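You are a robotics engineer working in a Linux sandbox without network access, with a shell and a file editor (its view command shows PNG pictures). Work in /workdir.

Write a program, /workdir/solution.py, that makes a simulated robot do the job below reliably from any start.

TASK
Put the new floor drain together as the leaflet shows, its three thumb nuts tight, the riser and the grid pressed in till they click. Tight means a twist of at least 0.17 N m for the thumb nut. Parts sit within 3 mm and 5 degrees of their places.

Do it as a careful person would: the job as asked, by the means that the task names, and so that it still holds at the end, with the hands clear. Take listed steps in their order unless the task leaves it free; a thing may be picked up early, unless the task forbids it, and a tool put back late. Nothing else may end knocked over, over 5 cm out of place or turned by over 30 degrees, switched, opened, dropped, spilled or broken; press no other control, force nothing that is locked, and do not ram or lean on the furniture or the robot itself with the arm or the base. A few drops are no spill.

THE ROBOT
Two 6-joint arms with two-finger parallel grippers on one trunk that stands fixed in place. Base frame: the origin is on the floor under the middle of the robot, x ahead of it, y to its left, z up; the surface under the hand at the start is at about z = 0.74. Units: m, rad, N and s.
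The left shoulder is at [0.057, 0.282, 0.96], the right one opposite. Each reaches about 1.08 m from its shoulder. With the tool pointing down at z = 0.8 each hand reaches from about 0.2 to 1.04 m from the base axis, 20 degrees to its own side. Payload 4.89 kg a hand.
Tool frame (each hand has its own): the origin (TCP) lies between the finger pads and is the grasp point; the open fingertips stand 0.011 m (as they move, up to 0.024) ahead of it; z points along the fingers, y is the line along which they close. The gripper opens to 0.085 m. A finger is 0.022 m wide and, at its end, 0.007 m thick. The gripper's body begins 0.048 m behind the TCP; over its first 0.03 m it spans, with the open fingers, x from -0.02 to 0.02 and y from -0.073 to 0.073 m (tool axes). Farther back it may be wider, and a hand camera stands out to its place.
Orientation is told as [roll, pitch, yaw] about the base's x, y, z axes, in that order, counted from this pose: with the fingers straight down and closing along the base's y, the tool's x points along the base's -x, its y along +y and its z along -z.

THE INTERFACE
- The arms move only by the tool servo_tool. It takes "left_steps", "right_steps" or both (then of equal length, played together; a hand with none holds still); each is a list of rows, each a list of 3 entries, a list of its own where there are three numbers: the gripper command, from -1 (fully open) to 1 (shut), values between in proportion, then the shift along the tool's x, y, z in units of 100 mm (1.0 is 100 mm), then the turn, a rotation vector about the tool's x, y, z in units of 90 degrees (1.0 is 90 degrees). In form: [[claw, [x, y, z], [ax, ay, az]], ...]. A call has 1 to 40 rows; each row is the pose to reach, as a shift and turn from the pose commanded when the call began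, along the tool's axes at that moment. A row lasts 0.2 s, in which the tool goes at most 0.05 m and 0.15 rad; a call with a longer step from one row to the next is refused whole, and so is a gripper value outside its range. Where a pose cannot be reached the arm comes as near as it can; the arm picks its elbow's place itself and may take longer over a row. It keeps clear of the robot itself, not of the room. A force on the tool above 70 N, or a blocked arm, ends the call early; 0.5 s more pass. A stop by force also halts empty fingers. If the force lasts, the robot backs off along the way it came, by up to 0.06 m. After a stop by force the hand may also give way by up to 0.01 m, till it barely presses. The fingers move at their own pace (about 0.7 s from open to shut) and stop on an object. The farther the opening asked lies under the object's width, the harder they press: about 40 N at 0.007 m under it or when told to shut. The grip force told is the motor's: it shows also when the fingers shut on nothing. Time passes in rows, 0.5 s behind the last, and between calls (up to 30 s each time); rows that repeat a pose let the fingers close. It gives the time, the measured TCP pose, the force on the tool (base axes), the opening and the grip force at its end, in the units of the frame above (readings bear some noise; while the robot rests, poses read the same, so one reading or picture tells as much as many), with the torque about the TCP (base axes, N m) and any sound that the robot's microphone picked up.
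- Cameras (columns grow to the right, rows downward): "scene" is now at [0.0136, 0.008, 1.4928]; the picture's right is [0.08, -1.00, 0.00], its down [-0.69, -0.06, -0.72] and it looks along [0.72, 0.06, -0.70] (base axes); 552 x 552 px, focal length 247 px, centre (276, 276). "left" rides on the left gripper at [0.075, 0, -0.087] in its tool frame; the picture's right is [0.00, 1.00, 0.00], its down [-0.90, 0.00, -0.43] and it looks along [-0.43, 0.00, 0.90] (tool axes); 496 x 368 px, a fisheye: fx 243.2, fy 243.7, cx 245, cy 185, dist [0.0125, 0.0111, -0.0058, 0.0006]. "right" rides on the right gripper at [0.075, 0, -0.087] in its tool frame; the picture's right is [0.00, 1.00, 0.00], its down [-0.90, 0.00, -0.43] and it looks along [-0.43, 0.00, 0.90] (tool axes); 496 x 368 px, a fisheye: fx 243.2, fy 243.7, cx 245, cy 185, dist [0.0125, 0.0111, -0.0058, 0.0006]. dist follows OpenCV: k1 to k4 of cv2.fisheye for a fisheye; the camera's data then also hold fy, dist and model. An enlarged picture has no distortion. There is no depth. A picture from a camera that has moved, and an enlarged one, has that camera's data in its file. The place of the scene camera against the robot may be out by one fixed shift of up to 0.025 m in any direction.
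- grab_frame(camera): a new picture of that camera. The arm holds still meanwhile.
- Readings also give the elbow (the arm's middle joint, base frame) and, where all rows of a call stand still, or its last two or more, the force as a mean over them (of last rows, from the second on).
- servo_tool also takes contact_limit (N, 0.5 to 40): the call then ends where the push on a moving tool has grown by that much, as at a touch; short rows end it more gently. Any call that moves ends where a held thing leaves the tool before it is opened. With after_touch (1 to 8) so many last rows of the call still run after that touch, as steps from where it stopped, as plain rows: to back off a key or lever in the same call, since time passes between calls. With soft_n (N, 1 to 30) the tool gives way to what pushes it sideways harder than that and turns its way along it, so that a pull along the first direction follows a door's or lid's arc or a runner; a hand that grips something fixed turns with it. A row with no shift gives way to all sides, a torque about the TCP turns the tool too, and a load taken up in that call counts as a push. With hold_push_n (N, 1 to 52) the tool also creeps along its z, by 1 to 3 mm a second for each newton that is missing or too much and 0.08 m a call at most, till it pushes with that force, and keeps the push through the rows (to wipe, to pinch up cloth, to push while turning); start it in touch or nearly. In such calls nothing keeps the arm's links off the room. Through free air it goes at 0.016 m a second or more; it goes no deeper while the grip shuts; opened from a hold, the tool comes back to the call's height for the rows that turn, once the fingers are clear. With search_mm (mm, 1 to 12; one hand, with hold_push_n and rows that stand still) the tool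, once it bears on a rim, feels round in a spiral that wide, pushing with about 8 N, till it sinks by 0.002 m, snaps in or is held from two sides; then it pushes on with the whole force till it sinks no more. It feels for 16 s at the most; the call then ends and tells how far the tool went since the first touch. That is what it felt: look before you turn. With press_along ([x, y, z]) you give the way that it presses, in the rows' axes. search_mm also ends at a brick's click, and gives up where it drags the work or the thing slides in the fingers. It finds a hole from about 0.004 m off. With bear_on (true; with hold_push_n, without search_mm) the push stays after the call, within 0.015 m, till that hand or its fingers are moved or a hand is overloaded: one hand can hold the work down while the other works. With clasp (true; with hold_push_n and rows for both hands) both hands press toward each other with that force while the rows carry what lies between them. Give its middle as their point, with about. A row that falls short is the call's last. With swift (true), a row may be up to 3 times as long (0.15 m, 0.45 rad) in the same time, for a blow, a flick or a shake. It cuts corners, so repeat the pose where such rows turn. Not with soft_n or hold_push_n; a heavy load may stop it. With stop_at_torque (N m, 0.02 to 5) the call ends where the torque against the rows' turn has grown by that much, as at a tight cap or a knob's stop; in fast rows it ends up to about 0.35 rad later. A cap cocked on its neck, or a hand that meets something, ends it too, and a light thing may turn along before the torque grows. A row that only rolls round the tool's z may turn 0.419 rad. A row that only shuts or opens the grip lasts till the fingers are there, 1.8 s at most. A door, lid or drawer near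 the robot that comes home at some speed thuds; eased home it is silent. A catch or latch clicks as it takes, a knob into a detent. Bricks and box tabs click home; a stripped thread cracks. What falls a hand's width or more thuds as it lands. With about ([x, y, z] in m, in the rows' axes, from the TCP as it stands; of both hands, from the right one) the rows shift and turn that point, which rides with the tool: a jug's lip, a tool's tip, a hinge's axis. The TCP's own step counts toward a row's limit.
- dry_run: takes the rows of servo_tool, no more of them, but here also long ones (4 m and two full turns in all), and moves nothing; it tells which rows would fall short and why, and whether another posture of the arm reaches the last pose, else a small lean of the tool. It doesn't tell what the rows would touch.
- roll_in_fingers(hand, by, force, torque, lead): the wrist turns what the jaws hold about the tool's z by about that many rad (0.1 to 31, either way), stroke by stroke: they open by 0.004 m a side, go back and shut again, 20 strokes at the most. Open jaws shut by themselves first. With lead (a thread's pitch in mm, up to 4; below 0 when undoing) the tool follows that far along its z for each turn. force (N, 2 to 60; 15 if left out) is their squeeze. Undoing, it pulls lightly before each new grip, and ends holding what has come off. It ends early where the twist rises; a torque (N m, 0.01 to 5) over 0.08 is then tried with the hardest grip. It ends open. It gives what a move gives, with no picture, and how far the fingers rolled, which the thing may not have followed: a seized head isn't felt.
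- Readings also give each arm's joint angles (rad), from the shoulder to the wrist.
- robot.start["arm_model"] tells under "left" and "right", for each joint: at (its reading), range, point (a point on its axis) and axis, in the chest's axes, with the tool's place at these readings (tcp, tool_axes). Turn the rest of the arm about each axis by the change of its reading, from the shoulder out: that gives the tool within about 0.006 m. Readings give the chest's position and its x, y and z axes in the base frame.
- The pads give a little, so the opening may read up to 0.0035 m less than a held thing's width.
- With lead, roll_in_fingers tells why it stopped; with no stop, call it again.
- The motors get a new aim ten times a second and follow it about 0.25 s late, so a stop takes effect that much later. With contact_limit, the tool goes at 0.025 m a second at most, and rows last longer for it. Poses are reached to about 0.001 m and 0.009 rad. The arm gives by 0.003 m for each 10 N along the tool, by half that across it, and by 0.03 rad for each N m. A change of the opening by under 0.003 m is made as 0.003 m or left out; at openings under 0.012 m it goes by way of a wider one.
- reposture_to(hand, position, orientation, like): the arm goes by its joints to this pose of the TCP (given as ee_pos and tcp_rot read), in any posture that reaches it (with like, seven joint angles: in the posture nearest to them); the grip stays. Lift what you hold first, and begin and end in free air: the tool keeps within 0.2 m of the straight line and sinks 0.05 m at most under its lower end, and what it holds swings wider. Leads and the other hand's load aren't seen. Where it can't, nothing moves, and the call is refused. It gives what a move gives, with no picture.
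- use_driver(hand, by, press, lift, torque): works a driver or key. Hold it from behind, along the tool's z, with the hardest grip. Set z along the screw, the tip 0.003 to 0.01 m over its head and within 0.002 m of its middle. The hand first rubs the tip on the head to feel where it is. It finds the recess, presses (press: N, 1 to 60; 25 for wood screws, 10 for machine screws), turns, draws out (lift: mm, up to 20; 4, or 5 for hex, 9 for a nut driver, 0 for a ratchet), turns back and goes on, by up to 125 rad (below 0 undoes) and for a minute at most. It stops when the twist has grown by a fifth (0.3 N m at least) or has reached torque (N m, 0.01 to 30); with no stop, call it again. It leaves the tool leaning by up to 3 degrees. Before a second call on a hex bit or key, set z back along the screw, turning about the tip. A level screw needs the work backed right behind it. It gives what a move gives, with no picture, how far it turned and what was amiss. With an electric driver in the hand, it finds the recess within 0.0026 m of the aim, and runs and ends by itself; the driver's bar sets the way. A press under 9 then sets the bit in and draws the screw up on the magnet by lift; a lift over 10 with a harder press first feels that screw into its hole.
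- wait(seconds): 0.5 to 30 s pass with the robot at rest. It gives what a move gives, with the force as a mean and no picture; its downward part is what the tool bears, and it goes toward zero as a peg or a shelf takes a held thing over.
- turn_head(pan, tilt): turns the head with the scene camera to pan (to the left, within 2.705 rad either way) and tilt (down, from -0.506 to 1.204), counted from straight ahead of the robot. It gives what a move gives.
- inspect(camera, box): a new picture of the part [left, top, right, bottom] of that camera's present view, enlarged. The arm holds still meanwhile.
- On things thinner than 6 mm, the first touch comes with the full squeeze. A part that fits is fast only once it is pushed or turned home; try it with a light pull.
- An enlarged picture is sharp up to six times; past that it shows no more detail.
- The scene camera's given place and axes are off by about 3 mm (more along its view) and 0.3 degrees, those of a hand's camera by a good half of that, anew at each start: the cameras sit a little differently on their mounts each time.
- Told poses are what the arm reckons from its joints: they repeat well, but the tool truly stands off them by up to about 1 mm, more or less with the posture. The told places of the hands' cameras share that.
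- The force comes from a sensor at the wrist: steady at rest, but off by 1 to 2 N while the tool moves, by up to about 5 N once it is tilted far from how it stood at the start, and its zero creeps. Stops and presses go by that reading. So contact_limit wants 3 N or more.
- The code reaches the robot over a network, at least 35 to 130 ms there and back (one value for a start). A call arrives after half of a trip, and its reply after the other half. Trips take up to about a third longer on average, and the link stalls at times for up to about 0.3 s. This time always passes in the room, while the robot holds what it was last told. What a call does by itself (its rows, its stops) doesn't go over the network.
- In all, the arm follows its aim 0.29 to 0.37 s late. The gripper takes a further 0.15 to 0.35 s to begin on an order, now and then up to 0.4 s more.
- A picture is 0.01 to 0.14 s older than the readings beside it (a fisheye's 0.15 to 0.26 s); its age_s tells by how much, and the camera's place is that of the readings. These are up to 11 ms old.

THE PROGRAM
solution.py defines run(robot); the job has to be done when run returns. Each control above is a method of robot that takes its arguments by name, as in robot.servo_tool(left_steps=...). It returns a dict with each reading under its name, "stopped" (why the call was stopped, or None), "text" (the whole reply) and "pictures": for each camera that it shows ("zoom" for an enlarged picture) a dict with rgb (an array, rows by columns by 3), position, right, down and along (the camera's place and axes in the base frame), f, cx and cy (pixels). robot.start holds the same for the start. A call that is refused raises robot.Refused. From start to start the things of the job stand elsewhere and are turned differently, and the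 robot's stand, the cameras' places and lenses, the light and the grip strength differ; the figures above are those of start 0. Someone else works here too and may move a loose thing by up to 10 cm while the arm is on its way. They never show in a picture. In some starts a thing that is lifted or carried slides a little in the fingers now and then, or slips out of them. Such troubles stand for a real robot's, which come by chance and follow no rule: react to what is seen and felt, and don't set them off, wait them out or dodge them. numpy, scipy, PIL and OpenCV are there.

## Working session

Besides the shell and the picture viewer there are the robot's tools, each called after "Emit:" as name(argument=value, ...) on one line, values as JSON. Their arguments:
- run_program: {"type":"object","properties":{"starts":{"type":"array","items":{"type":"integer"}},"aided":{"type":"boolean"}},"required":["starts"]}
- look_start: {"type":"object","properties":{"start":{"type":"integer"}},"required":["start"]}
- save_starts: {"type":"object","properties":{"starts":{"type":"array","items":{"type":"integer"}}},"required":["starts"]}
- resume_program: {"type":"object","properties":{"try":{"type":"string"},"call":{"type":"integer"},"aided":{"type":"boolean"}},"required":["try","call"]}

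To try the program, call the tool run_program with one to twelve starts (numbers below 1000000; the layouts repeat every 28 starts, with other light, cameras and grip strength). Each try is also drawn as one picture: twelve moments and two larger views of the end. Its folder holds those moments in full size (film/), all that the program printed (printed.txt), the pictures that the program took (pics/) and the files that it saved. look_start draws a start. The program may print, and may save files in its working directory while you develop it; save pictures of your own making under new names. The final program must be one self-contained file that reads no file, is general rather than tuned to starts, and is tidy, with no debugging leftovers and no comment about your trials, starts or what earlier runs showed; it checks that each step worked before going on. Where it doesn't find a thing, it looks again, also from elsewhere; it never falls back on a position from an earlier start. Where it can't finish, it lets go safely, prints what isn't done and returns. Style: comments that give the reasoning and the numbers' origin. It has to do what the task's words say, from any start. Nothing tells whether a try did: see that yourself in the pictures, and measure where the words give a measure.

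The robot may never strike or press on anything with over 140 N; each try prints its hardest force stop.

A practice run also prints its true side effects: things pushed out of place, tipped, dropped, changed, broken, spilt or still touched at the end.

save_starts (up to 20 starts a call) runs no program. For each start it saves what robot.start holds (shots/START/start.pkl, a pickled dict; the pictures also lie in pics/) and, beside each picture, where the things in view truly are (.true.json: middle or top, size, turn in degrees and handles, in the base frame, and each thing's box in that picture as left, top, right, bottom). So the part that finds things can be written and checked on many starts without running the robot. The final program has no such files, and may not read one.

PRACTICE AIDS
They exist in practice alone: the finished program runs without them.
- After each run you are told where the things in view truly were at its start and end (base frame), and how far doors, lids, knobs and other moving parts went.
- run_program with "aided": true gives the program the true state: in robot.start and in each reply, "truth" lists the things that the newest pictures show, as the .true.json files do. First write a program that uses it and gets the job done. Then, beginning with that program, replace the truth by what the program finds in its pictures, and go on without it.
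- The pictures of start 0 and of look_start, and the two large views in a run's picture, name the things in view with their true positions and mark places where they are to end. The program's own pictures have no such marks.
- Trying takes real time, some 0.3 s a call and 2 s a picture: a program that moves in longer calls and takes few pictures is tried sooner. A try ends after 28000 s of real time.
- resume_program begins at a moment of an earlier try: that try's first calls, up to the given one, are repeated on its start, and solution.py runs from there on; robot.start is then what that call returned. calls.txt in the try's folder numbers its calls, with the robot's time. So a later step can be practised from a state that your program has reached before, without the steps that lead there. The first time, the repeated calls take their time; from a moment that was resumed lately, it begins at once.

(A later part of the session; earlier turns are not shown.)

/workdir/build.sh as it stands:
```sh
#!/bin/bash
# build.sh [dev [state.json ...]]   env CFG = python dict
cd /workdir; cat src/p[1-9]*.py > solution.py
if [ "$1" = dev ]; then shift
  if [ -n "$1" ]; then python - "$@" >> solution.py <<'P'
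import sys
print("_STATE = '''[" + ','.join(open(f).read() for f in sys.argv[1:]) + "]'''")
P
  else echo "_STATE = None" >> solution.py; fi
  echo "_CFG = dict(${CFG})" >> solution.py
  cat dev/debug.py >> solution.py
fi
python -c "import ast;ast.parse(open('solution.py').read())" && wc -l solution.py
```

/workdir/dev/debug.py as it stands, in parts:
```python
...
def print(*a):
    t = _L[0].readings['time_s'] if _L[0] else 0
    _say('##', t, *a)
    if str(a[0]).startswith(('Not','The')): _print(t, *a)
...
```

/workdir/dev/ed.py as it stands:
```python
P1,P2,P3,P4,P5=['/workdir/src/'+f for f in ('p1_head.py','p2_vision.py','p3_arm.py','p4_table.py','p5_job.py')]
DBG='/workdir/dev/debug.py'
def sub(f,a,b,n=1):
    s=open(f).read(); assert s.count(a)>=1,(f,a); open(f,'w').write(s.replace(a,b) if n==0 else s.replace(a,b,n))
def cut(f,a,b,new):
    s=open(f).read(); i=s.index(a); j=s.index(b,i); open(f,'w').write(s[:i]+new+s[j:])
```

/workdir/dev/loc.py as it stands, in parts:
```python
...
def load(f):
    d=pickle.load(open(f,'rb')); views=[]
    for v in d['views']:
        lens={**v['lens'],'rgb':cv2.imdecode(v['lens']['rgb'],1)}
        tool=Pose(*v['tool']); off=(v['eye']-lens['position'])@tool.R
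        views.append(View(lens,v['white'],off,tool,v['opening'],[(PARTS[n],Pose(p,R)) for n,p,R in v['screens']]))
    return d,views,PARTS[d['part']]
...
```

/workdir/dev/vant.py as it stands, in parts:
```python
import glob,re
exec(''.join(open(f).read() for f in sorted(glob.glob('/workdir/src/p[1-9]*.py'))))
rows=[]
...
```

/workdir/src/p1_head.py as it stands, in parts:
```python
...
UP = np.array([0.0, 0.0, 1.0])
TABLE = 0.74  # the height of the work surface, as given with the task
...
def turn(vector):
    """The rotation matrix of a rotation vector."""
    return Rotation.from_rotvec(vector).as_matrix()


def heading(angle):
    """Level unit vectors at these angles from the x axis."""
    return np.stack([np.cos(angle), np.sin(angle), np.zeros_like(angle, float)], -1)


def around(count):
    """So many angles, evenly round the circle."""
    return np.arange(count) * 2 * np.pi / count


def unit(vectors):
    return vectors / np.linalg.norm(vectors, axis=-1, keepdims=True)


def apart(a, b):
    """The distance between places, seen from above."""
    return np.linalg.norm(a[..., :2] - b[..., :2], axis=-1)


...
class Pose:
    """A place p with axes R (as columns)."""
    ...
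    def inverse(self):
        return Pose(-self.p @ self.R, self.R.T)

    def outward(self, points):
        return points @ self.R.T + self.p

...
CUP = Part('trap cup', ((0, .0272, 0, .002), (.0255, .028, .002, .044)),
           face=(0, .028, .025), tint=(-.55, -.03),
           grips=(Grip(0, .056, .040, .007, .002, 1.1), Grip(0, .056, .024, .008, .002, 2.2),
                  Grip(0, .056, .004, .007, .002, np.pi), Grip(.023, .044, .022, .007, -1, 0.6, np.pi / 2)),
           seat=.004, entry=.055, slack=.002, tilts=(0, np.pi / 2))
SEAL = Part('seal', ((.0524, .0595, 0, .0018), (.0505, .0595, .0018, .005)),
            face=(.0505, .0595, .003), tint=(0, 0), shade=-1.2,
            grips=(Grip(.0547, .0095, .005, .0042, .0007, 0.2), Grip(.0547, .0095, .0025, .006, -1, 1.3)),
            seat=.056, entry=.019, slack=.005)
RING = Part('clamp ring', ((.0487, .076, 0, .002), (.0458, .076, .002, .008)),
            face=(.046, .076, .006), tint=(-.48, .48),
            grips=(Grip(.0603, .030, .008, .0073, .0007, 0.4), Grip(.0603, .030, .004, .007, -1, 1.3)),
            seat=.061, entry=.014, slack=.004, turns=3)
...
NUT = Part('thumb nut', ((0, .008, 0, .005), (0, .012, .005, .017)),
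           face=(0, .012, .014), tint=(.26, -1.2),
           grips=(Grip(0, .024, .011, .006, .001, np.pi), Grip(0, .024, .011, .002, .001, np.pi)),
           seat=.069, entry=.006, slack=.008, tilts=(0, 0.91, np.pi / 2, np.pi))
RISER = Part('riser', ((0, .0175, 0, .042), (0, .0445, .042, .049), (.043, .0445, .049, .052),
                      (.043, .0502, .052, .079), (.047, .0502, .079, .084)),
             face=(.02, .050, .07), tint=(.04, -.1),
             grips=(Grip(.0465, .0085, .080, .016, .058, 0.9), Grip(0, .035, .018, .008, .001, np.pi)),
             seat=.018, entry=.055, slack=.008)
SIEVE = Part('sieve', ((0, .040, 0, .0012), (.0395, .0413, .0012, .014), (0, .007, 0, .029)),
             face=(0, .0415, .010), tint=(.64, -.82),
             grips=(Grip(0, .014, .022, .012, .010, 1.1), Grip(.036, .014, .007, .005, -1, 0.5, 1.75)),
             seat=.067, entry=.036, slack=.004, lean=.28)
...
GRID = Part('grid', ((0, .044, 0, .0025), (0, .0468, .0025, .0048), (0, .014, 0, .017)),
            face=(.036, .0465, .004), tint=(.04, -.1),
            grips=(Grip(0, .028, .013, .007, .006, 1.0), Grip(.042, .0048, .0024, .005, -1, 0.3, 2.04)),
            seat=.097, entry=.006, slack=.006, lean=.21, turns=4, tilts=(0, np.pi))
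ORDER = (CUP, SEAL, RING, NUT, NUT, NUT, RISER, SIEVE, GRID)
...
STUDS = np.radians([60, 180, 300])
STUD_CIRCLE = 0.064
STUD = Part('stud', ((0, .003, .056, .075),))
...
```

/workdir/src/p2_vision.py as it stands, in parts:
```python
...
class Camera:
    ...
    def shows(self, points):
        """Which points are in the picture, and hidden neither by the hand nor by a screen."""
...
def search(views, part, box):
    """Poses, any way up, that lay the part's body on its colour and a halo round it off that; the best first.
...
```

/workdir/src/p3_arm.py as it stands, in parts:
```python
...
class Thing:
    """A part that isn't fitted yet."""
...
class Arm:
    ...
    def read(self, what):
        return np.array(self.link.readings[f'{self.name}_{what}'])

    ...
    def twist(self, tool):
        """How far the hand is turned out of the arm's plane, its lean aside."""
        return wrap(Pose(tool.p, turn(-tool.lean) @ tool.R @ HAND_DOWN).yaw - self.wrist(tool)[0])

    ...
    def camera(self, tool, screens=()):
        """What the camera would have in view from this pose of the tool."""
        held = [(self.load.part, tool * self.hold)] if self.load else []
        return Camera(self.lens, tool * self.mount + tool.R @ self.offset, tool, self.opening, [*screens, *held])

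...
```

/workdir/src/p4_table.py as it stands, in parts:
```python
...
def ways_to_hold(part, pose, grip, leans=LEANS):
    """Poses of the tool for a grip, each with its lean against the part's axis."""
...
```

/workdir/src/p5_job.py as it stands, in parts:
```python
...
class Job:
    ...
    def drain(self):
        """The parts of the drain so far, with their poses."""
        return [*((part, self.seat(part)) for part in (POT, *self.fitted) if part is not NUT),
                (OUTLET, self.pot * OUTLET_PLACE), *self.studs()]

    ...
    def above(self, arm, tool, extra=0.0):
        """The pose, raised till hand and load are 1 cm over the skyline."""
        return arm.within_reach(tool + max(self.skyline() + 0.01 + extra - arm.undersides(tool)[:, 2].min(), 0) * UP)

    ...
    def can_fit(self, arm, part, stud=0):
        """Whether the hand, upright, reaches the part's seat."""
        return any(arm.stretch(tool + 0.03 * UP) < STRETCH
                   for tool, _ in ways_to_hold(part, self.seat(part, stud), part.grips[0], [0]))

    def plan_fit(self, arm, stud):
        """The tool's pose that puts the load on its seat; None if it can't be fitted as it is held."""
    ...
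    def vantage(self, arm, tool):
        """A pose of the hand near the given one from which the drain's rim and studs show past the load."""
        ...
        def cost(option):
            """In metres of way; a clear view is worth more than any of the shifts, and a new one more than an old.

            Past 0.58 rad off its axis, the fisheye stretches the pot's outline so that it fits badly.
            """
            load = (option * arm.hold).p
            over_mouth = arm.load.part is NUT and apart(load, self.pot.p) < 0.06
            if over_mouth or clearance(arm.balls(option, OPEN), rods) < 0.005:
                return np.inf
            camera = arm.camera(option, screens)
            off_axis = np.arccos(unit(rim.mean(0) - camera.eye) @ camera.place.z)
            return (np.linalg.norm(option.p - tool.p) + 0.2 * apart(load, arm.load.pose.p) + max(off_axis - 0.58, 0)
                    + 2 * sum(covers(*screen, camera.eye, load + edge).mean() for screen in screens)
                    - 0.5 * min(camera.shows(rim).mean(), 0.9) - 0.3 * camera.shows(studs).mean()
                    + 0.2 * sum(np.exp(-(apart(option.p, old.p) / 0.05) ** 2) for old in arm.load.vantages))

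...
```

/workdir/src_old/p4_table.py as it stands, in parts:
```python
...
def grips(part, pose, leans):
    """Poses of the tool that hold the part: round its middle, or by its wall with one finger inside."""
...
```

```bash
cd /workdir; ls shots | head -30; cat > dev/vsim.py <<'EOF'
import glob,pickle,sys,time
src=''.join(open(f).read() for f in sorted(glob.glob('/workdir/src/p[1-9]*.py')))
for a,b in zip(sys.argv[1::2],sys.argv[2::2]): assert a in src; src=src.replace(a,b)
exec(src)
class R: start=pickle.load(open('/workdir/shots/0/start.pkl','rb'))
job=Job(R)
rng=np.random.default_rng(0)
for part in (CUP,SEAL,RING,NUT,RISER,SIEVE,GRID):
    rows=[]; t0=time.time()
    for k in range(24):
        job.pot=Pose([rng.uniform(.68,.86),rng.uniform(-.12,.12),TABLE],turn(rng.uniform(-3,3)*UP))
        job.fitted=list(ORDER[:ORDER.index(part)])
        arm=job.arms[k%2]
        if not job.can_fit(arm,part,0): continue
        start=Pose([rng.uniform(.6,.85),arm.side*rng.uniform(0.15,.45),TABLE])
        tools=[t for t,_ in ways_to_hold(part,start,part.grips[0],[0])]
        tool=min(tools,key=lambda t:abs(arm.twist(t)-(2.6 if part is NUT else rng.normal()*0.3)))
        arm.load=Thing(part,start); arm.grip=part.grips[0]; arm.hold=tool.inverse()*start
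        job.link.readings[arm.name+'_width']=part.grips[0].width
        t=job.plan_fit(arm,0)
        if t is None: arm.load=None; continue
        for rep in range(3):
            v=job.vantage(arm,job.above(arm,t))
            cam=arm.camera(v,[(p,q) for p,q in job.drain() if p is RISER])
            rim=job.pot.outward(0.082 * heading(around(36)) + 0.06 * UP)
            tops = job.pot.outward(STUD_CIRCLE * heading(STUDS) + STUD.height * UP)
            studs = np.vstack([tops + 0.006 * way for way in (*heading(around(4)), -2 * UP)])
            rows.append((rep,np.degrees(np.arccos(unit(rim.mean(0)-cam.eye)@cam.place.z)),cam.shows(rim).mean(),cam.shows(studs).mean(),apart(v.p,t.p),v.p[2]-job.above(arm,t).p[2]))
            arm.load.vantages.append(v)
        arm.load=None
    r=np.array(rows)
    for rep in range(3):
        s=r[r[:,0]==rep]
        print(f'{part.name:10s} {rep} n={len(s)} ang med {np.median(s[:,1]):.0f} max {s[:,1].max():.0f} rim min {s[:,2].min():.2f} med {np.median(s[:,2]):.2f} studs min {s[:,3].min():.2f} med {np.median(s[:,3]):.2f} shift med {np.median(s[:,4]):.2f} max {s[:,4].max():.2f} high {np.mean(s[:,5]>.02):.1f}', f'{(time.time()-t0)/len(r):.1f}s' if rep==0 else '')
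EOF
(python dev/vsim.py > /tmp/a.txt &  python dev/vsim.py "np.arange(-0.21, 0.22, 0.03)" "np.arange(-0.15, 0.16, 0.03)" > /tmp/b.txt & python dev/vsim.py "np.arange(-0.21, 0.22, 0.03)" "np.arange(-0.15, 0.16, 0.03)" "max(off_axis - 0.58, 0)" 0 > /tmp/c.txt; wait); for f in a b c; do echo $f; cat /tmp/$f.txt; done
```

```text
0
1
10
11
12
13
2
3
4
5
6
7
8
9
a
trap cup   0 n=22 ang med 19 max 32 rim min 0.78 med 0.86 studs min 1.00 med 1.00 shift med 0.05 max 0.12 high 0.2 1.2s
trap cup   1 n=22 ang med 29 max 34 rim min 0.69 med 0.92 studs min 1.00 med 1.00 shift med 0.11 max 0.16 high 0.3 
trap cup   2 n=22 ang med 29 max 34 rim min 0.67 med 0.92 studs min 0.67 med 1.00 shift med 0.12 max 0.16 high 0.8 
seal       0 n=24 ang med 24 max 31 rim min 0.86 med 0.92 studs min 1.00 med 1.00 shift med 0.04 max 0.14 high 0.9 1.1s
seal       1 n=24 ang med 23 max 35 rim min 0.83 med 0.89 studs min 0.80 med 1.00 shift med 0.07 max 0.13 high 0.9 
seal       2 n=24 ang med 25 max 37 rim min 0.75 med 0.92 studs min 0.93 med 1.00 shift med 0.12 max 0.18 high 0.9 
clamp ring 0 n=24 ang med nan max nan rim min 0.56 med 0.75 studs min 0.60 med 1.00 shift med 0.06 max 0.15 high 0.5 1.2s
clamp ring 1 n=24 ang med nan max nan rim min 0.56 med 0.72 studs min 0.60 med 1.00 shift med 0.07 max 0.19 high 0.5 
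clamp ring 2 n=24 ang med nan max nan rim min 0.56 med 0.69 studs min 0.60 med 0.93 shift med 0.06 max 0.22 high 0.7 
thumb nut  0 n=22 ang med 23 max 30 rim min 0.86 med 0.92 studs min 1.00 med 1.00 shift med 0.03 max 0.12 high 0.6 0.8s
thumb nut  1 n=22 ang med 23 max 33 rim min 0.86 med 1.00 studs min 1.00 med 1.00 shift med 0.09 max 0.13 high 0.9 
thumb nut  2 n=22 ang med 32 max 34 rim min 0.86 med 1.00 studs min 1.00 med 1.00 shift med 0.09 max 0.17 high 0.8 
riser      0 n=24 ang med 20 max 33 rim min 0.61 med 0.92 studs min 0.67 med 1.00 shift med 0.09 max 0.13 high 0.6 0.9s
riser      1 n=24 ang med 20 max 33 rim min 0.61 med 0.94 studs min 0.67 med 1.00 shift med 0.13 max 0.20 high 0.7 
riser      2 n=24 ang med 26 max 40 rim min 0.53 med 0.81 studs min 0.60 med 1.00 shift med 0.09 max 0.19 high 0.6 
sieve      0 n=20 ang med 31 max 33 rim min 0.75 med 0.86 studs min 0.60 med 0.67 shift med 0.11 max 0.16 high 1.0 1.0s
sieve      1 n=20 ang med 32 max 36 rim min 0.69 med 0.78 studs min 0.53 med 0.67 shift med 0.11 max 0.18 high 1.0 
sieve      2 n=20 ang med 33 max 36 rim min 0.64 med 0.72 studs min 0.53 med 0.67 shift med 0.13 max 0.18 high 1.0 
grid       0 n=21 ang med nan max nan rim min 0.50 med 0.75 studs min 0.27 med 0.67 shift med 0.11 max 0.16 high 1.0 1.0s
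grid       1 n=21 ang med nan max nan rim min 0.50 med 0.69 studs min 0.27 med 0.67 shift med 0.11 max 0.18 high 1.0 
grid       2 n=21 ang med nan max nan rim min 0.44 med 0.64 studs min 0.07 med 0.67 shift med 0.13 max 0.17 high 1.0 
b
trap cup   0 n=22 ang med 19 max 32 rim min 0.78 med 0.86 studs min 1.00 med 1.00 shift med 0.05 max 0.12 high 0.2 0.5s
trap cup   1 n=22 ang med 29 max 34 rim min 0.69 med 0.92 studs min 1.00 med 1.00 shift med 0.10 max 0.16 high 0.3 
trap cup   2 n=22 ang med 27 max 34 rim min 0.67 med 0.92 studs min 0.67 med 1.00 shift med 0.12 max 0.16 high 0.8 
seal       0 n=24 ang med 24 max 31 rim min 0.86 med 0.92 studs min 1.00 med 1.00 shift med 0.04 max 0.14 high 0.9 0.5s
seal       1 n=24 ang med 23 max 35 rim min 0.83 med 0.90 studs min 0.80 med 1.00 shift med 0.07 max 0.13 high 0.9 
seal       2 n=24 ang med 25 max 37 rim min 0.75 med 0.92 studs min 0.93 med 1.00 shift med 0.12 max 0.15 high 0.9 
clamp ring 0 n=24 ang med nan max nan rim min 0.56 med 0.75 studs min 0.60 med 1.00 shift med 0.06 max 0.15 high 0.5 0.5s
clamp ring 1 n=24 ang med nan max nan rim min 0.56 med 0.69 studs min 0.60 med 0.97 shift med 0.06 max 0.18 high 0.5 
clamp ring 2 n=24 ang med nan max nan rim min 0.56 med 0.69 studs min 0.60 med 0.87 shift med 0.06 max 0.19 high 0.6 
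thumb nut  0 n=22 ang med 23 max 30 rim min 0.86 med 0.92 studs min 1.00 med 1.00 shift med 0.03 max 0.12 high 0.6 0.4s
thumb nut  1 n=22 ang med 23 max 34 rim min 0.86 med 1.00 studs min 1.00 med 1.00 shift med 0.09 max 0.13 high 0.9 
thumb nut  2 n=22 ang med 32 max 34 rim min 0.86 med 0.99 studs min 1.00 med 1.00 shift med 0.09 max 0.17 high 0.8 
riser      0 n=24 ang med 20 max 34 rim min 0.61 med 0.90 studs min 0.67 med 1.00 shift med 0.09 max 0.13 high 0.6 0.7s
riser      1 n=24 ang med 20 max 33 rim min 0.61 med 0.94 studs min 0.67 med 1.00 shift med 0.13 max 0.20 high 0.6 
riser      2 n=24 ang med 26 max 40 rim min 0.53 med 0.79 studs min 0.60 med 1.00 shift med 0.08 max 0.18 high 0.6 
sieve      0 n=20 ang med 31 max 34 rim min 0.75 med 0.86 studs min 0.60 med 0.67 shift med 0.11 max 0.16 high 1.0 0.8s
sieve      1 n=20 ang med 31 max 35 rim min 0.44 med 0.78 studs min 0.60 med 0.67 shift med 0.11 max 0.16 high 1.0 
sieve      2 n=20 ang med 32 max 35 rim min 0.61 med 0.72 studs min 0.53 med 0.67 shift med 0.13 max 0.17 high 1.0 
grid       0 n=21 ang med nan max nan rim min 0.50 med 0.72 studs min 0.27 med 0.67 shift med 0.10 max 0.15 high 1.0 0.7s
grid       1 n=21 ang med nan max nan rim min 0.50 med 0.69 studs min 0.27 med 0.67 shift med 0.11 max 0.18 high 1.0 
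grid       2 n=21 ang med nan max nan rim min 0.42 med 0.67 studs min 0.07 med 0.67 shift med 0.12 max 0.17 high 1.0 
c
trap cup   0 n=22 ang med 19 max 32 rim min 0.78 med 0.86 studs min 1.00 med 1.00 shift med 0.05 max 0.12 high 0.2 0.5s
trap cup   1 n=22 ang med 29 max 44 rim min 0.69 med 0.92 studs min 1.00 med 1.00 shift med 0.10 max 0.18 high 0.2 
trap cup   2 n=22 ang med 31 max 41 rim min 0.67 med 0.92 studs min 0.67 med 1.00 shift med 0.12 max 0.17 high 0.6 
seal       0 n=24 ang med 25 max 36 rim min 0.89 med 0.92 studs min 1.00 med 1.00 shift med 0.04 max 0.14 high 0.6 0.5s
seal       1 n=24 ang med 19 max 46 rim min 0.83 med 0.92 studs min 0.80 med 1.00 shift med 0.08 max 0.13 high 0.7 
seal       2 n=24 ang med 35 max 45 rim min 0.89 med 0.92 studs min 0.93 med 1.00 shift med 0.11 max 0.15 high 0.7 
clamp ring 0 n=24 ang med 28 max 45 rim min 0.69 med 0.81 studs min 0.93 med 1.00 shift med 0.09 max 0.15 high 0.5 0.5s
clamp ring 1 n=24 ang med 31 max 46 rim min 0.67 med 0.76 studs min 0.73 med 1.00 shift med 0.10 max 0.16 high 0.4 
clamp ring 2 n=24 ang med 27 max 46 rim min 0.64 med 0.74 studs min 0.60 med 1.00 shift med 0.10 max 0.19 high 0.7 
thumb nut  0 n=22 ang med 23 max 37 rim min 0.86 med 0.92 studs min 1.00 med 1.00 shift med 0.04 max 0.12 high 0.5 0.4s
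thumb nut  1 n=22 ang med 23 max 41 rim min 0.86 med 1.00 studs min 1.00 med 1.00 shift med 0.09 max 0.13 high 0.7 
thumb nut  2 n=22 ang med 35 max 45 rim min 0.86 med 1.00 studs min 1.00 med 1.00 shift med 0.10 max 0.17 high 0.5 
riser      0 n=24 ang med 21 max 48 rim min 0.83 med 0.92 studs min 1.00 med 1.00 shift med 0.10 max 0.17 high 0.6 0.7s
riser      1 n=24 ang med 20 max 46 rim min 0.61 med 0.94 studs min 0.67 med 1.00 shift med 0.15 max 0.20 high 0.6 
riser      2 n=24 ang med 25 max 47 rim min 0.64 med 0.86 studs min 0.67 med 1.00 shift med 0.11 max 0.21 high 0.5 
sieve      0 n=20 ang med 31 max 34 rim min 0.75 med 0.86 studs min 0.60 med 0.67 shift med 0.11 max 0.16 high 1.0 0.8s
sieve      1 n=20 ang med 32 max 47 rim min 0.69 med 0.78 studs min 0.60 med 0.67 shift med 0.11 max 0.19 high 0.8 
sieve      2 n=20 ang med 33 max 36 rim min 0.61 med 0.74 studs min 0.53 med 0.67 shift med 0.15 max 0.17 high 1.0 
grid       0 n=21 ang med 33 max 41 rim min 0.69 med 0.78 studs min 0.67 med 0.73 shift med 0.11 max 0.17 high 1.0 0.7s
grid       1 n=21 ang med 35 max 39 rim min 0.56 med 0.75 studs min 0.53 med 0.67 shift med 0.13 max 0.18 high 1.0 
grid       2 n=21 ang med 36 max 42 rim min 0.42 med 0.72 studs min 0.53 med 0.67 shift med 0.15 max 0.21 high 0.9 <string>:1487: RuntimeWarning: invalid value encountered in arccos
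<string>:1487: RuntimeWarning: invalid value encountered in arccos
/workdir/dev/vsim.py:28: RuntimeWarning: invalid value encountered in arccos
  rows.append((rep,np.degrees(np.arccos(unit(rim.mean(0)-cam.eye)@cam.place.z)),cam.shows(rim).mean(),cam.shows(studs).mean(),apart(v.p,t.p),v.p[2]-job.above(arm,t).p[2]))
<string>:1487: RuntimeWarning: invalid value encountered in arccos
/workdir/dev/vsim.py:28: RuntimeWarning: invalid value encountered in arccos
  rows.append((rep,np.degrees(np.arccos(unit(rim.mean(0)-cam.eye)@cam.place.z)),cam.shows(rim).mean(),cam.shows(studs).mean(),apart(v.p,t.p),v.p[2]-job.above(arm,t).p[2]))
```

```bash
cd /workdir; cat > /tmp/e.py <<'EOF'
exec(open('/workdir/dev/ed.py').read())
sub(P5, """            off_axis = np.arccos(unit(rim.mean(0) - camera.eye) @ camera.place.z)
""", """            off_axis = np.arccos(min(unit(rim.mean(0) - camera.eye) @ camera.place.z, 1))
""")
sub(P5, "np.arange(-0.21, 0.22, 0.03)", "np.arange(-0.18, 0.19, 0.03)")
sub(P5, "Past 0.58 rad", "Past 0.6 rad")
sub(P5, "off_axis - 0.58", "off_axis - 0.6")
sub('/workdir/dev/vsim.py', "np.arccos(unit(rim.mean(0)-cam.eye)@cam.place.z)", "np.arccos(min(1,unit(rim.mean(0)-cam.eye)@cam.place.z))")
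EOF
python /tmp/e.py; python dev/vsim.py
```

```text
trap cup   0 n=22 ang med 19 max 32 rim min 0.78 med 0.86 studs min 1.00 med 1.00 shift med 0.05 max 0.12 high 0.2 0.6s
trap cup   1 n=22 ang med 29 max 36 rim min 0.69 med 0.92 studs min 1.00 med 1.00 shift med 0.11 max 0.18 high 0.3 
trap cup   2 n=22 ang med 29 max 35 rim min 0.67 med 0.92 studs min 0.67 med 1.00 shift med 0.12 max 0.18 high 0.8 
seal       0 n=24 ang med 25 max 35 rim min 0.89 med 0.92 studs min 1.00 med 1.00 shift med 0.04 max 0.14 high 0.8 0.5s
seal       1 n=24 ang med 19 max 35 rim min 0.83 med 0.92 studs min 0.80 med 1.00 shift med 0.07 max 0.13 high 0.9 
seal       2 n=24 ang med 31 max 36 rim min 0.75 med 0.92 studs min 0.87 med 1.00 shift med 0.11 max 0.15 high 0.8 
clamp ring 0 n=24 ang med 26 max 37 rim min 0.69 med 0.78 studs min 0.87 med 1.00 shift med 0.07 max 0.15 high 0.6 0.5s
clamp ring 1 n=24 ang med 26 max 42 rim min 0.64 med 0.79 studs min 0.67 med 1.00 shift med 0.08 max 0.19 high 0.6 
clamp ring 2 n=24 ang med 30 max 42 rim min 0.61 med 0.72 studs min 0.67 med 0.97 shift med 0.07 max 0.20 high 0.7 
thumb nut  0 n=22 ang med 23 max 34 rim min 0.86 med 0.92 studs min 1.00 med 1.00 shift med 0.04 max 0.12 high 0.5 0.5s
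thumb nut  1 n=22 ang med 23 max 34 rim min 0.86 med 1.00 studs min 1.00 med 1.00 shift med 0.09 max 0.13 high 0.9 
thumb nut  2 n=22 ang med 32 max 34 rim min 0.86 med 0.99 studs min 1.00 med 1.00 shift med 0.09 max 0.17 high 0.8 
riser      0 n=24 ang med 20 max 35 rim min 0.61 med 0.92 studs min 0.67 med 1.00 shift med 0.09 max 0.13 high 0.6 0.7s
riser      1 n=24 ang med 20 max 37 rim min 0.61 med 0.94 studs min 0.67 med 1.00 shift med 0.13 max 0.20 high 0.7 
riser      2 n=24 ang med 26 max 45 rim min 0.64 med 0.82 studs min 0.67 med 1.00 shift med 0.09 max 0.20 high 0.6 
sieve      0 n=20 ang med 31 max 33 rim min 0.75 med 0.86 studs min 0.60 med 0.67 shift med 0.11 max 0.16 high 1.0 0.8s
sieve      1 n=20 ang med 31 max 36 rim min 0.64 med 0.78 studs min 0.53 med 0.67 shift med 0.11 max 0.18 high 1.0 
sieve      2 n=20 ang med 33 max 36 rim min 0.61 med 0.72 studs min 0.53 med 0.67 shift med 0.13 max 0.18 high 1.0 
grid       0 n=21 ang med 33 max 36 rim min 0.69 med 0.78 studs min 0.67 med 0.73 shift med 0.11 max 0.17 high 1.0 0.7s
grid       1 n=21 ang med 33 max 36 rim min 0.56 med 0.72 studs min 0.53 med 0.67 shift med 0.13 max 0.18 high 1.0 
grid       2 n=21 ang med 34 max 36 rim min 0.44 med 0.67 studs min 0.53 med 0.67 shift med 0.13 max 0.17 high 1.0 
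```

```bash
cd /workdir; cat > dev/qstat.py <<'EOF'
import glob,re,collections,numpy as np,sys
Q=collections.defaultdict(list)
for f in sorted(glob.glob('/workdir/runs/*/log.txt')):
    run=f.split('/')[3]
    if run[:3]<sys.argv[1]: continue
    L=open(f).read().split('\n')
    for i,l in enumerate(L[:-1]):
        m=re.match(r'\d+ inspect \w+ (\S+)',l); k=re.match(r'\s+fit (.*) q=(\S+)',L[i+1])
        if m and k: Q[(m[1],k[1])].append((float(k[2]),run,l.split()[0]))
        m=re.search(r'discern (\d+) (.*) q=(\S+)',l)
        if m: Q[('discern',m[2])].append((float(m[3]),run,m[1]))
for k,v in sorted(Q.items()):
    v.sort(); q=np.array([x[0] for x in v])
    print(f'{k[0]:40s} {k[1]:10s} n={len(q):4d} med {np.median(q):.2f} p5 {np.percentile(q,5):.2f}', [(a,b[:3]+'_'+b[9:],c) for a,b,c in v[:3]])
EOF
python dev/qstat.py 030
```

```text
discern                                  clamp ring n=  20 med 0.90 p5 0.82 [(0.81, '034_120', '347'), (0.82, '034_113', '140'), (0.83, '033_91', '113')]
discern                                  grid       n=   9 med 0.97 p5 0.79 [(0.76, '033_94', '411'), (0.83, '034_120', '834'), (0.84, '033_88', '358')]
discern                                  riser      n=  29 med 0.66 p5 0.57 [(0.52, '031_58', '635'), (0.57, '030_57', '749'), (0.57, '033_92', '319')]
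discern                                  seal       n=  22 med 0.77 p5 0.69 [(0.68, '034_117', '79'), (0.69, '033_92', '96'), (0.7, '033_84', '79')]
discern                                  sieve      n=  26 med 0.70 p5 0.62 [(0.59, '033_92', '388'), (0.62, '033_97', '360'), (0.63, '033_89', '350')]
discern                                  thumb nut  n= 100 med 0.67 p5 0.00 [(0.0, '032_60', '396'), (0.0, '032_60', '447'), (0.0, '032_60', '464')]
discern                                  trap cup   n=  30 med 0.85 p5 0.71 [(0.7, '033_94', '81'), (0.71, '034_120', '71'), (0.72, '037_18', '54')]
sight<pick<bring                         clamp ring n=  28 med 0.88 p5 0.85 [(0.83, '033_94', '136'), (0.84, '034_121', '95'), (0.86, '033_86', '90')]
sight<pick<bring                         grid       n=  23 med 1.00 p5 1.00 [(1.0, '033_84', '326'), (1.0, '033_85', '375'), (1.0, '033_85', '413')]
sight<pick<bring                         riser      n=  23 med 0.97 p5 0.92 [(0.03, '031_58', '607'), (0.92, '031_58', '609'), (0.96, '030_57', '727')]
sight<pick<bring                         seal       n=  21 med 0.99 p5 0.99 [(0.99, '033_85', '91'), (0.99, '033_87', '55'), (0.99, '033_88', '57')]
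sight<pick<bring                         sieve      n=  23 med 0.87 p5 0.84 [(0.84, '033_85', '349'), (0.84, '033_88', '308'), (0.84, '034_120', '777')]
sight<pick<bring                         thumb nut  n=  94 med 0.90 p5 0.78 [(0.0, '034_120', '475'), (0.14, '033_91', '149'), (0.16, '034_119', '170')]
sight<pick<bring                         trap cup   n=  32 med 0.91 p5 0.86 [(0.85, '033_92', '49'), (0.86, '033_86', '41'), (0.86, '034_120', '49')]
sight<sight_drain<line_up                clamp ring n= 114 med 0.82 p5 0.65 [(0.58, '034_117', '658'), (0.62, '033_91', '380'), (0.63, '033_87', '321')]
sight<sight_drain<line_up                pot        n=  75 med 0.87 p5 0.49 [(0.42, '037_18', '94'), (0.42, '037_18', '96'), (0.48, '034_120', '206')]
sight<sight_drain<over_drain             clamp ring n= 205 med 0.87 p5 0.67 [(0.05, '034_113', '332'), (0.06, '033_91', '137'), (0.64, '033_91', '335')]
sight<sight_drain<over_drain             pot        n= 243 med 0.94 p5 0.90 [(0.83, '033_84', '18'), (0.88, '033_88', '15'), (0.88, '034_120', '15')]
sight_load<check_hold<line_up            clamp ring n=  32 med 0.80 p5 0.75 [(0.72, '033_86', '98'), (0.75, '033_90', '137'), (0.75, '034_115', '89')]
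sight_load<check_hold<line_up            grid       n=  18 med 0.86 p5 0.76 [(0.48, '033_85', '383'), (0.81, '033_87', '347'), (0.81, '033_90', '391')]
sight_load<check_hold<line_up            riser      n=  20 med 0.83 p5 0.59 [(0.55, '033_91', '313'), (0.59, '033_94', '333'), (0.8, '034_117', '574')]
sight_load<check_hold<line_up            seal       n=  21 med 0.77 p5 0.75 [(0.74, '033_88', '65'), (0.75, '033_97', '76'), (0.76, '033_89', '66')]
sight_load<check_hold<line_up            sieve      n=  16 med 0.83 p5 0.79 [(0.77, '033_87', '320'), (0.79, '034_119', '546'), (0.8, '033_92', '374')]
sight_load<check_hold<line_up            thumb nut  n=  59 med 0.73 p5 0.67 [(0.32, '034_117', '408'), (0.51, '034_123', '267'), (0.67, '033_88', '124')]
sight_load<check_hold<line_up            trap cup   n=  21 med 0.91 p5 0.88 [(0.87, '034_117', '39'), (0.88, '033_89', '40'), (0.88, '033_90', '72')]
sight_load<grasp<pick                    thumb nut  n= 108 med 0.72 p5 0.50 [(0.0, '034_120', '455'), (0.01, '034_121', '123'), (0.27, '034_113', '179')]
sight_nut<start_nut<work                 thumb nut  n=  58 med 0.88 p5 0.77 [(0.74, '034_120', '472'), (0.75, '033_87', '193'), (0.76, '034_123', '343')]
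sight_nut<tighten<work                   thumb nut  n=  61 med 0.90 p5 0.86 [(0.82, '033_84', '190'), (0.84, '033_92', '245'), (0.86, '033_84', '218')]
```

```bash
cd /workdir; python - <<'EOF'
import glob,re,numpy as np
v=[]
for f in sorted(glob.glob('/workdir/runs/03*/log.txt')):
    L=open(f).read().split('\n')
    for i,l in enumerate(L[:-3]):
        if 'sight_nut<start_nut' in l:
            for j in range(i-1,i-6,-1):
                m=re.search(r'turned=(\S+)',L[j]); 
                k=re.search(r'moved\(tool\)=\[(.*?)\]',L[j])
                if m: t=float(m[1])
                if k: v.append((t,np.hypot(*np.array(k[1].split(),float)[:2]),f.split('/')[3],l.split()[0])); break
v.sort(key=lambda x:-abs(x[0])); print(len(v)); print(v[:14])
EOF
grep -n "stop" runs/036_start17/calls.txt | cut -c1-260 | head -20; head -c 1500 runs/036_start17/calls.txt; cat runs/036_start17/printed.txt
```

```text
58
[(-21.4, np.float64(0.31622776601683794), '033_start91', '140'), (-19.8, np.float64(0.223606797749979), '034_start113', '335'), (-10.1, np.float64(10.666770832824712), '033_start90', '177'), (-9.1, np.float64(10.900458705944443), '034_start120', '403'), (-7.7, np.float64(8.902246907382429), '034_start121', '245'), (-6.7, np.float64(7.2897187874430385), '034_start120', '472'), (-4.9, np.float64(5.3535035257296695), '033_start97', '165'), (-4.3, np.float64(5.239274758971894), '033_start88', '138'), (-4.3, np.float64(4.904079934095692), '034_start123', '222'), (-3.0, np.float64(3.492849839314596), '034_start117', '281'), (-2.6, np.float64(1.8357559750685821), '033_start85', '211'), (-2.6, np.float64(4.016217125604641), '033_start94', '187'), (-2.6, np.float64(2.5), '034_start113', '196'), (-2.2, np.float64(3.944616584663204), '031_start58', '477')]
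1 1.9 s servo_tool
2 3.9 s servo_tool
3 4.0 s grab_frame
4 5.4 s servo_tool
5 5.5 s grab_frame
6 5.7 s grab_frame
7 7.1 s servo_tool
8 7.2 s grab_frame
9 23.7 s servo_tool
10 27.3 s servo_tool
11 27.4 s inspect
12 31.5 s servo_tool
13 31.6 s inspect
14 35.7 s servo_tool
15 35.9 s inspect
16 40.2 s servo_tool
17 43.7 s servo_tool
18 43.8 s inspect
19 48.0 s servo_tool
20 48.1 s inspect
21 52.2 s servo_tool
22 52.4 s inspect
23 57.2 s servo_tool
24 61.2 s servo_tool
25 61.3 s inspect
26 65.4 s servo_tool
27 65.5 s inspect
28 69.3 s servo_tool
29 69.4 s inspect
30 74.5 s servo_tool
31 74.6 s inspect
32 75.8 s servo_tool
33 77.8 s servo_tool
34 79.8 s servo_tool
35 81.1 s servo_tool
36 82.2 s servo_tool
37 83.4 s servo_tool
38 84.4 s servo_tool
39 85.5 s servo_tool
40 87.1 s servo_tool
41 87.2 s inspect
42 87.3 s inspect
43 88.8 s servo_tool
44 90.3 s servo_tool
45 93.8 s servo_tool
46 95.2 s servo_tool
47 96.5 s servo_tool
48 99.8 s servo_tool
49 99.9 s inspect
50 105.1 s servo_tool
51 106.9 s servo_tool
52 107.0 s inspect
53 110.7 s servo_tool
54 110.8 s inspect
55 114.8 s servo_tool
56 115.0 s inspect
57 119.7 s servo_tool
58 122.7 s servo_tool
59 122.8 s inspect
60 124.8 s servo_tool
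61 126.8 s servo_tool
62 128.4 s servo_tool
63 129.7 s servo_tool
64 130.8 s servo_tool
65 132.0 s servo_tool
66 133.5 s servo_tool
67 133.8 s inspect
68 133.9 s inspect
69 135.3 s servo_tool
70 136.9 s servo_tool
71 138.9 s servo_tool
72 140.3 s servo_tool
73 141.5 s servo_tool
74 144.6 s servo_A thumb nut is tight, at 0.27 N m.
A thumb nut is tight, at 0.30 N m.
A thumb nut is tight, at 0.30 N m.
The riser has clicked in.
Looking afresh: the fingers missed the grid.
The grid has clicked in.
The drain is put together.
```

```bash
cd /workdir; CFG="" ./build.sh dev; cat sm
```

```text
1979 solution.py
#!/bin/bash
# sm run : the ## lines, short
grep -h "^##\|plan \|Traceback\|Error" /workdir/runs/$1*/log.txt | grep -v "${X:->>\|offsets\|slipped out}" | sed -e 's/^## //; s/  */ /g; s/\[ /[/g; s/thumb //; s/trap //; s/clamp //; s/Looking afresh/LA/; s/ yaw [-0-9.]*//; s/ cpu=.*//; s/REHEARSED //; s/discern /d/; s/mid=//; s/, /,/g; s/plan \([lr]\)[a-z]* \([0-9]\) slant \(...\). lean \(...\). twist.*/plan \1\2 \3\/\4/; s/^\([0-9]*\)\.[0-9] /\1 /; s/\(0\.[0-9][0-9][0-9]\)[0-9]/\1/g; s/Not done.*/Not done/' | cut -c1-${W:-110} | awk '{ if ($0 ~ /^ plan/ || $2 ~ /gap|slide|pull|torque/) printf " %s", $0; else printf "\n%s", $0 } END {print ""}'
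```

Emit:
run_program(starts=[17,18,42,43,44,45,46,47], aided=true)

```text
start 17: the program ran to its end; ended at 797 s after 385 calls; force stops 0; side effects: none; picture: runs/038_start17/film.png
truly, at the start (base frame, m): drain pot middle [0.796, 0.082, 0.777], turned -90.0 degrees; trap cup middle [0.741, 0.236, 0.762], turned -98.0 degrees; flange seal middle [0.931, -0.126, 0.754], turned -116.0 degrees; clamp ring middle [0.781, 0.407, 0.756], turned -57.0 degrees; hair sieve middle [1.028, 0.273, 0.754], turned -155.0 degrees; thumb nut middle [0.879, 0.199, 0.748], turned -170.0 degrees; thumb nut middle [0.813, -0.043, 0.748], turned 89.0 degrees; thumb nut middle [0.722, -0.057, 0.748], turned -114.0 degrees; drain riser middle [0.732, -0.407, 0.782], turned -51.0 degrees; drain grid middle [0.952, -0.315, 0.748], turned -42.0 degrees; ring rest middle [0.781, 0.407, 0.746], turned -57.0 degrees; seal rest middle [0.931, -0.126, 0.746], turned -116.0 degrees
truly, at the end (base frame, m): drain pot middle [0.797, 0.084, 0.777], turned -97.0 degrees; trap cup middle [0.786, 0.086, 0.766], turned -105.0 degrees; clamp ring middle [0.786, 0.086, 0.805], turned -97.0 degrees; hair sieve middle [0.787, 0.085, 0.82], turned -172.0 degrees; thumb nut middle [0.825, 0.137, 0.817], turned -108.0 degrees; thumb nut middle [0.811, 0.027, 0.817], turned -145.0 degrees; thumb nut middle [0.723, 0.094, 0.817], turned 30.0 degrees; drain riser middle [0.786, 0.086, 0.8], turned -68.0 degrees; drain grid middle [0.786, 0.086, 0.846], turned -8.0 degrees; ring rest middle [0.781, 0.407, 0.746], turned -57.0 degrees
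714.9 The riser has clicked in.
790.1 The grid has clicked in.
797.4 The drain is put together.

start 18: the program ran to its end; ended at 711 s after 349 calls; force stops 0; side effects: none; picture: runs/038_start18/film.png
truly, at the start (base frame, m): drain pot middle [0.819, 0.063, 0.777], turned -86.0 degrees; trap cup middle [0.632, 0.267, 0.762], turned 82.0 degrees; flange seal middle [0.827, -0.117, 0.754], turned -90.0 degrees; clamp ring middle [0.74, 0.423, 0.756], turned -72.0 degrees; hair sieve middle [0.839, 0.253, 0.754], turned -153.0 degrees; thumb nut middle [0.666, -0.076, 0.748], turned -34.0 degrees; thumb nut middle [0.736, 0.292, 0.748], turned 137.0 degrees; thumb nut middle [0.682, 0.014, 0.748], turned -165.0 degrees; drain riser middle [0.665, -0.165, 0.782], turned -90.0 degrees; drain grid middle [0.795, -0.266, 0.748], turned -160.0 degrees; ring rest middle [0.74, 0.423, 0.746], turned -72.0 degrees; seal rest middle [0.827, -0.117, 0.746], turned -90.0 degrees
truly, at the end (base frame, m): drain pot middle [0.819, 0.054, 0.777], turned -94.0 degrees; trap cup middle [0.808, 0.055, 0.766], turned 77.0 degrees; flange seal middle [0.807, 0.055, 0.798], turned -103.0 degrees; clamp ring middle [0.807, 0.055, 0.805], turned -94.0 degrees; hair sieve middle [0.807, 0.055, 0.82], turned -167.0 degrees; thumb nut middle [0.836, -0.002, 0.817], turned 148.0 degrees; thumb nut middle [0.843, 0.108, 0.817], turned -165.0 degrees; thumb nut middle [0.744, 0.059, 0.817], turned -19.0 degrees; drain riser middle [0.807, 0.055, 0.8], turned -114.0 degrees; drain grid middle [0.807, 0.055, 0.846], turned -95.0 degrees; ring rest middle [0.74, 0.423, 0.746], turned -72.0 degrees
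630.2 The riser has clicked in.
703.8 The grid has clicked in.
710.9 The drain is put together.

start 42: the program ran to its end; ended at 843 s after 426 calls; force stops 0; side effects: none; picture: runs/038_start42/film.png
truly, at the start (base frame, m): drain pot middle [0.818, -0.11, 0.777], turned 10.0 degrees; trap cup middle [0.967, -0.136, 0.762], turned -12.0 degrees; flange seal middle [0.91, -0.298, 0.754], turned -92.0 degrees; clamp ring middle [0.843, 0.224, 0.756], turned -109.0 degrees; hair sieve middle [0.974, 0.013, 0.754], turned -4.0 degrees; thumb nut middle [0.675, 0.057, 0.748], turned -53.0 degrees; thumb nut middle [0.66, -0.182, 0.748], turned 134.0 degrees; thumb nut middle [0.687, 0.154, 0.748], turned -145.0 degrees; drain riser middle [0.67, -0.365, 0.782], turned -15.0 degrees; drain grid middle [0.961, -0.495, 0.748], turned 69.0 degrees
truly, at the end (base frame, m): drain pot middle [0.789, -0.094, 0.777], turned -1.0 degrees; trap cup middle [0.789, -0.105, 0.766], turned 15.0 degrees; flange seal middle [0.788, -0.106, 0.798], turned -114.0 degrees; clamp ring middle [0.789, -0.105, 0.805], turned -122.0 degrees; hair sieve middle [0.789, -0.105, 0.82], turned -13.0 degrees; thumb nut middle [0.845, -0.074, 0.817], turned 53.0 degrees; thumb nut middle [0.734, -0.072, 0.817], turned -136.0 degrees; thumb nut middle [0.788, -0.169, 0.817], turned -23.0 degrees; drain riser middle [0.789, -0.105, 0.8], turned 39.0 degrees; drain grid middle [0.789, -0.105, 0.846], turned 90.0 degrees; ring rest middle [0.844, 0.224, 0.746], turned -109.0 degrees
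720.9 The riser has clicked in.
836.4 The grid has clicked in.
843.2 The drain is put together.

start 43: the program ran to its end; ended at 735 s after 363 calls; force stops 0; side effects: none; picture: runs/038_start43/film.png
truly, at the start (base frame, m): drain pot middle [0.675, -0.074, 0.777], turned -1.0 degrees; trap cup middle [0.627, 0.34, 0.762], turned -82.0 degrees; flange seal middle [0.755, -0.246, 0.754], turned -87.0 degrees; clamp ring middle [0.751, 0.291, 0.756], turned -88.0 degrees; hair sieve middle [0.961, 0.189, 0.754], turned 177.0 degrees; thumb nut middle [0.89, 0.089, 0.748], turned 124.0 degrees; thumb nut middle [0.705, 0.135, 0.748], turned 146.0 degrees; thumb nut middle [0.769, 0.146, 0.748], turned 121.0 degrees; drain riser middle [0.844, -0.03, 0.782], turned -148.0 degrees; drain grid middle [0.718, -0.48, 0.748], turned 52.0 degrees; seal rest middle [0.755, -0.246, 0.746], turned -87.0 degrees; ring rest middle [0.751, 0.291, 0.746], turned -88.0 degrees
truly, at the end (base frame, m): drain pot middle [0.678, -0.074, 0.777], turned -6.0 degrees; trap cup middle [0.677, -0.086, 0.766], turned -117.0 degrees; flange seal middle [0.676, -0.086, 0.798], turned -52.0 degrees; clamp ring middle [0.677, -0.086, 0.805], turned -127.0 degrees; hair sieve middle [0.677, -0.087, 0.82], turned 161.0 degrees; thumb nut middle [0.67, -0.149, 0.817], turned -96.0 degrees; thumb nut middle [0.735, -0.06, 0.817], turned -115.0 degrees; thumb nut middle [0.625, -0.048, 0.817], turned 148.0 degrees; drain riser middle [0.677, -0.086, 0.8], turned -123.0 degrees; drain grid middle [0.677, -0.086, 0.846], turned 84.0 degrees; ring rest middle [0.751, 0.291, 0.746], turned -88.0 degrees; seal rest middle [0.755, -0.246, 0.746], turned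 -87.0 degrees
648.1 The riser has clicked in.
728.9 The grid has clicked in.
735.4 The drain is put together.

start 44: the program ran to its end; ended at 711 s after 359 calls; force stops 0; side effects: none; picture: runs/038_start44/film.png
truly, at the start (base frame, m): drain pot middle [0.769, 0.04, 0.777], turned -90.0 degrees; trap cup middle [0.64, 0.198, 0.762], turned 123.0 degrees; flange seal middle [0.901, -0.191, 0.754], turned -80.0 degrees; clamp ring middle [0.727, 0.344, 0.756], turned -83.0 degrees; hair sieve middle [0.946, 0.014, 0.754], turned 89.0 degrees; thumb nut middle [0.634, 0.087, 0.748], turned 167.0 degrees; thumb nut middle [0.8, 0.172, 0.748], turned -35.0 degrees; drain riser middle [0.712, -0.266, 0.782], turned -4.0 degrees; drain grid middle [0.852, -0.384, 0.748], turned 156.0 degrees; ring rest middle [0.727, 0.344, 0.746], turned -83.0 degrees
truly, at the end (base frame, m): drain pot middle [0.769, 0.037, 0.777], turned -93.0 degrees; trap cup middle [0.758, 0.037, 0.766], turned 79.0 degrees; flange seal middle [0.758, 0.038, 0.798], turned -92.0 degrees; clamp ring middle [0.757, 0.037, 0.805], turned -93.0 degrees; hair sieve middle [0.757, 0.038, 0.82], turned 117.0 degrees; thumb nut middle [0.693, 0.04, 0.817], turned -74.0 degrees; thumb nut middle [0.792, 0.091, 0.817], turned 34.0 degrees; thumb nut middle [0.787, -0.019, 0.817], turned 175.0 degrees; drain riser middle [0.757, 0.038, 0.8], turned -25.0 degrees; drain grid middle [0.757, 0.038, 0.846], turned 178.0 degrees; ring rest middle [0.727, 0.346, 0.746], turned -83.0 degrees
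631.4 The riser has clicked in.
704.1 The grid has clicked in.
710.7 The drain is put together.

start 45: the program ran to its end; ended at 824 s after 401 calls; force stops 0; side effects: none; picture: runs/038_start45/film.png
truly, at the start (base frame, m): drain pot middle [0.796, 0.082, 0.777], turned -90.0 degrees; trap cup middle [0.741, 0.236, 0.762], turned -98.0 degrees; flange seal middle [0.931, -0.126, 0.754], turned -116.0 degrees; clamp ring middle [0.781, 0.407, 0.756], turned -57.0 degrees; hair sieve middle [1.028, 0.273, 0.754], turned -155.0 degrees; thumb nut middle [0.879, 0.199, 0.748], turned -170.0 degrees; thumb nut middle [0.813, -0.043, 0.748], turned 89.0 degrees; thumb nut middle [0.722, -0.057, 0.748], turned -114.0 degrees; drain riser middle [0.732, -0.407, 0.782], turned -51.0 degrees; drain grid middle [0.952, -0.315, 0.748], turned -42.0 degrees; ring rest middle [0.781, 0.407, 0.746], turned -57.0 degrees
truly, at the end (base frame, m): drain pot middle [0.787, 0.077, 0.777], turned -99.0 degrees; trap cup middle [0.776, 0.079, 0.766], turned -168.0 degrees; clamp ring middle [0.776, 0.079, 0.805], turned -99.0 degrees; hair sieve middle [0.776, 0.079, 0.82], turned -153.0 degrees; thumb nut middle [0.817, 0.129, 0.817], turned -132.0 degrees; thumb nut middle [0.799, 0.019, 0.817], turned -107.0 degrees; thumb nut middle [0.713, 0.089, 0.817], turned 45.0 degrees; drain riser middle [0.776, 0.079, 0.8], turned -69.0 degrees; drain grid middle [0.776, 0.079, 0.846], turned -9.0 degrees; ring rest middle [0.781, 0.407, 0.746], turned -57.0 degrees
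737.8 The riser has clicked in.
816.0 The grid has clicked in.
823.7 The drain is put together.

start 46: the program ran to its end; ended at 712 s after 348 calls; force stops 0; side effects: none; picture: runs/038_start46/film.png
truly, at the start (base frame, m): drain pot middle [0.819, 0.063, 0.777], turned -86.0 degrees; trap cup middle [0.632, 0.267, 0.762], turned 82.0 degrees; flange seal middle [0.827, -0.117, 0.754], turned -90.0 degrees; clamp ring middle [0.74, 0.423, 0.756], turned -72.0 degrees; hair sieve middle [0.839, 0.253, 0.754], turned -153.0 degrees; thumb nut middle [0.666, -0.076, 0.748], turned -34.0 degrees; thumb nut middle [0.736, 0.292, 0.748], turned 137.0 degrees; thumb nut middle [0.682, 0.014, 0.748], turned -165.0 degrees; drain riser middle [0.665, -0.165, 0.782], turned -90.0 degrees; drain grid middle [0.795, -0.266, 0.748], turned -160.0 degrees; ring rest middle [0.74, 0.423, 0.746], turned -72.0 degrees; seal rest middle [0.827, -0.117, 0.746], turned -90.0 degrees
truly, at the end (base frame, m): drain pot middle [0.819, 0.061, 0.777], turned -90.0 degrees; trap cup middle [0.808, 0.061, 0.766], turned 82.0 degrees; flange seal middle [0.807, 0.061, 0.798], turned -99.0 degrees; clamp ring middle [0.807, 0.061, 0.805], turned -90.0 degrees; hair sieve middle [0.808, 0.061, 0.82], turned -172.0 degrees; thumb nut middle [0.84, 0.006, 0.817], turned 153.0 degrees; thumb nut middle [0.839, 0.116, 0.817], turned -149.0 degrees; thumb nut middle [0.743, 0.06, 0.817], turned -20.0 degrees; drain riser middle [0.807, 0.061, 0.8], turned -110.0 degrees; drain grid middle [0.807, 0.061, 0.846], turned -91.0 degrees; ring rest middle [0.74, 0.423, 0.746], turned -72.0 degrees
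630.0 The riser has clicked in.
705.0 The grid has clicked in.
712.0 The drain is put together.

start 47: the program ran to its end; ended at 726 s after 377 calls; force stops 0; side effects: none; picture: runs/038_start47/film.png
truly, at the start (base frame, m): drain pot middle [0.775, -0.015, 0.777], turned -87.0 degrees; trap cup middle [0.696, 0.142, 0.762], turned 133.0 degrees; flange seal middle [0.819, -0.192, 0.754], turned -89.0 degrees; clamp ring middle [0.79, 0.313, 0.756], turned -56.0 degrees; hair sieve middle [0.823, 0.138, 0.754], turned 175.0 degrees; thumb nut middle [0.971, 0.055, 0.748], turned 75.0 degrees; thumb nut middle [0.641, 0.02, 0.748], turned 105.0 degrees; thumb nut middle [0.613, 0.095, 0.748], turned 92.0 degrees; drain riser middle [0.668, -0.229, 0.782], turned -55.0 degrees; drain grid middle [0.802, -0.414, 0.748], turned 78.0 degrees; ring rest middle [0.79, 0.313, 0.746], turned -56.0 degrees; seal rest middle [0.819, -0.192, 0.746], turned -89.0 degrees
truly, at the end (base frame, m): drain pot middle [0.778, -0.015, 0.777], turned -90.0 degrees; trap cup middle [0.766, -0.016, 0.766], turned 142.0 degrees; flange seal middle [0.767, -0.015, 0.798], turned -109.0 degrees; clamp ring middle [0.766, -0.015, 0.805], turned -91.0 degrees; hair sieve middle [0.765, -0.016, 0.82], turned 165.0 degrees; thumb nut middle [0.798, -0.071, 0.817], turned 110.0 degrees; thumb nut middle [0.702, -0.015, 0.817], turned -163.0 degrees; thumb nut middle [0.799, 0.04, 0.817], turned -172.0 degrees; drain riser middle [0.766, -0.015, 0.8], turned -75.0 degrees; drain grid middle [0.766, -0.015, 0.846], turned 90.0 degrees; ring rest middle [0.79, 0.313, 0.746], turned -56.0 degrees; seal rest middle [0.819, -0.192, 0.746], turned -89.0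 degrees
646.3 The riser has clicked in.
718.6 The grid has clicked in.
725.6 The drain is put together.
```

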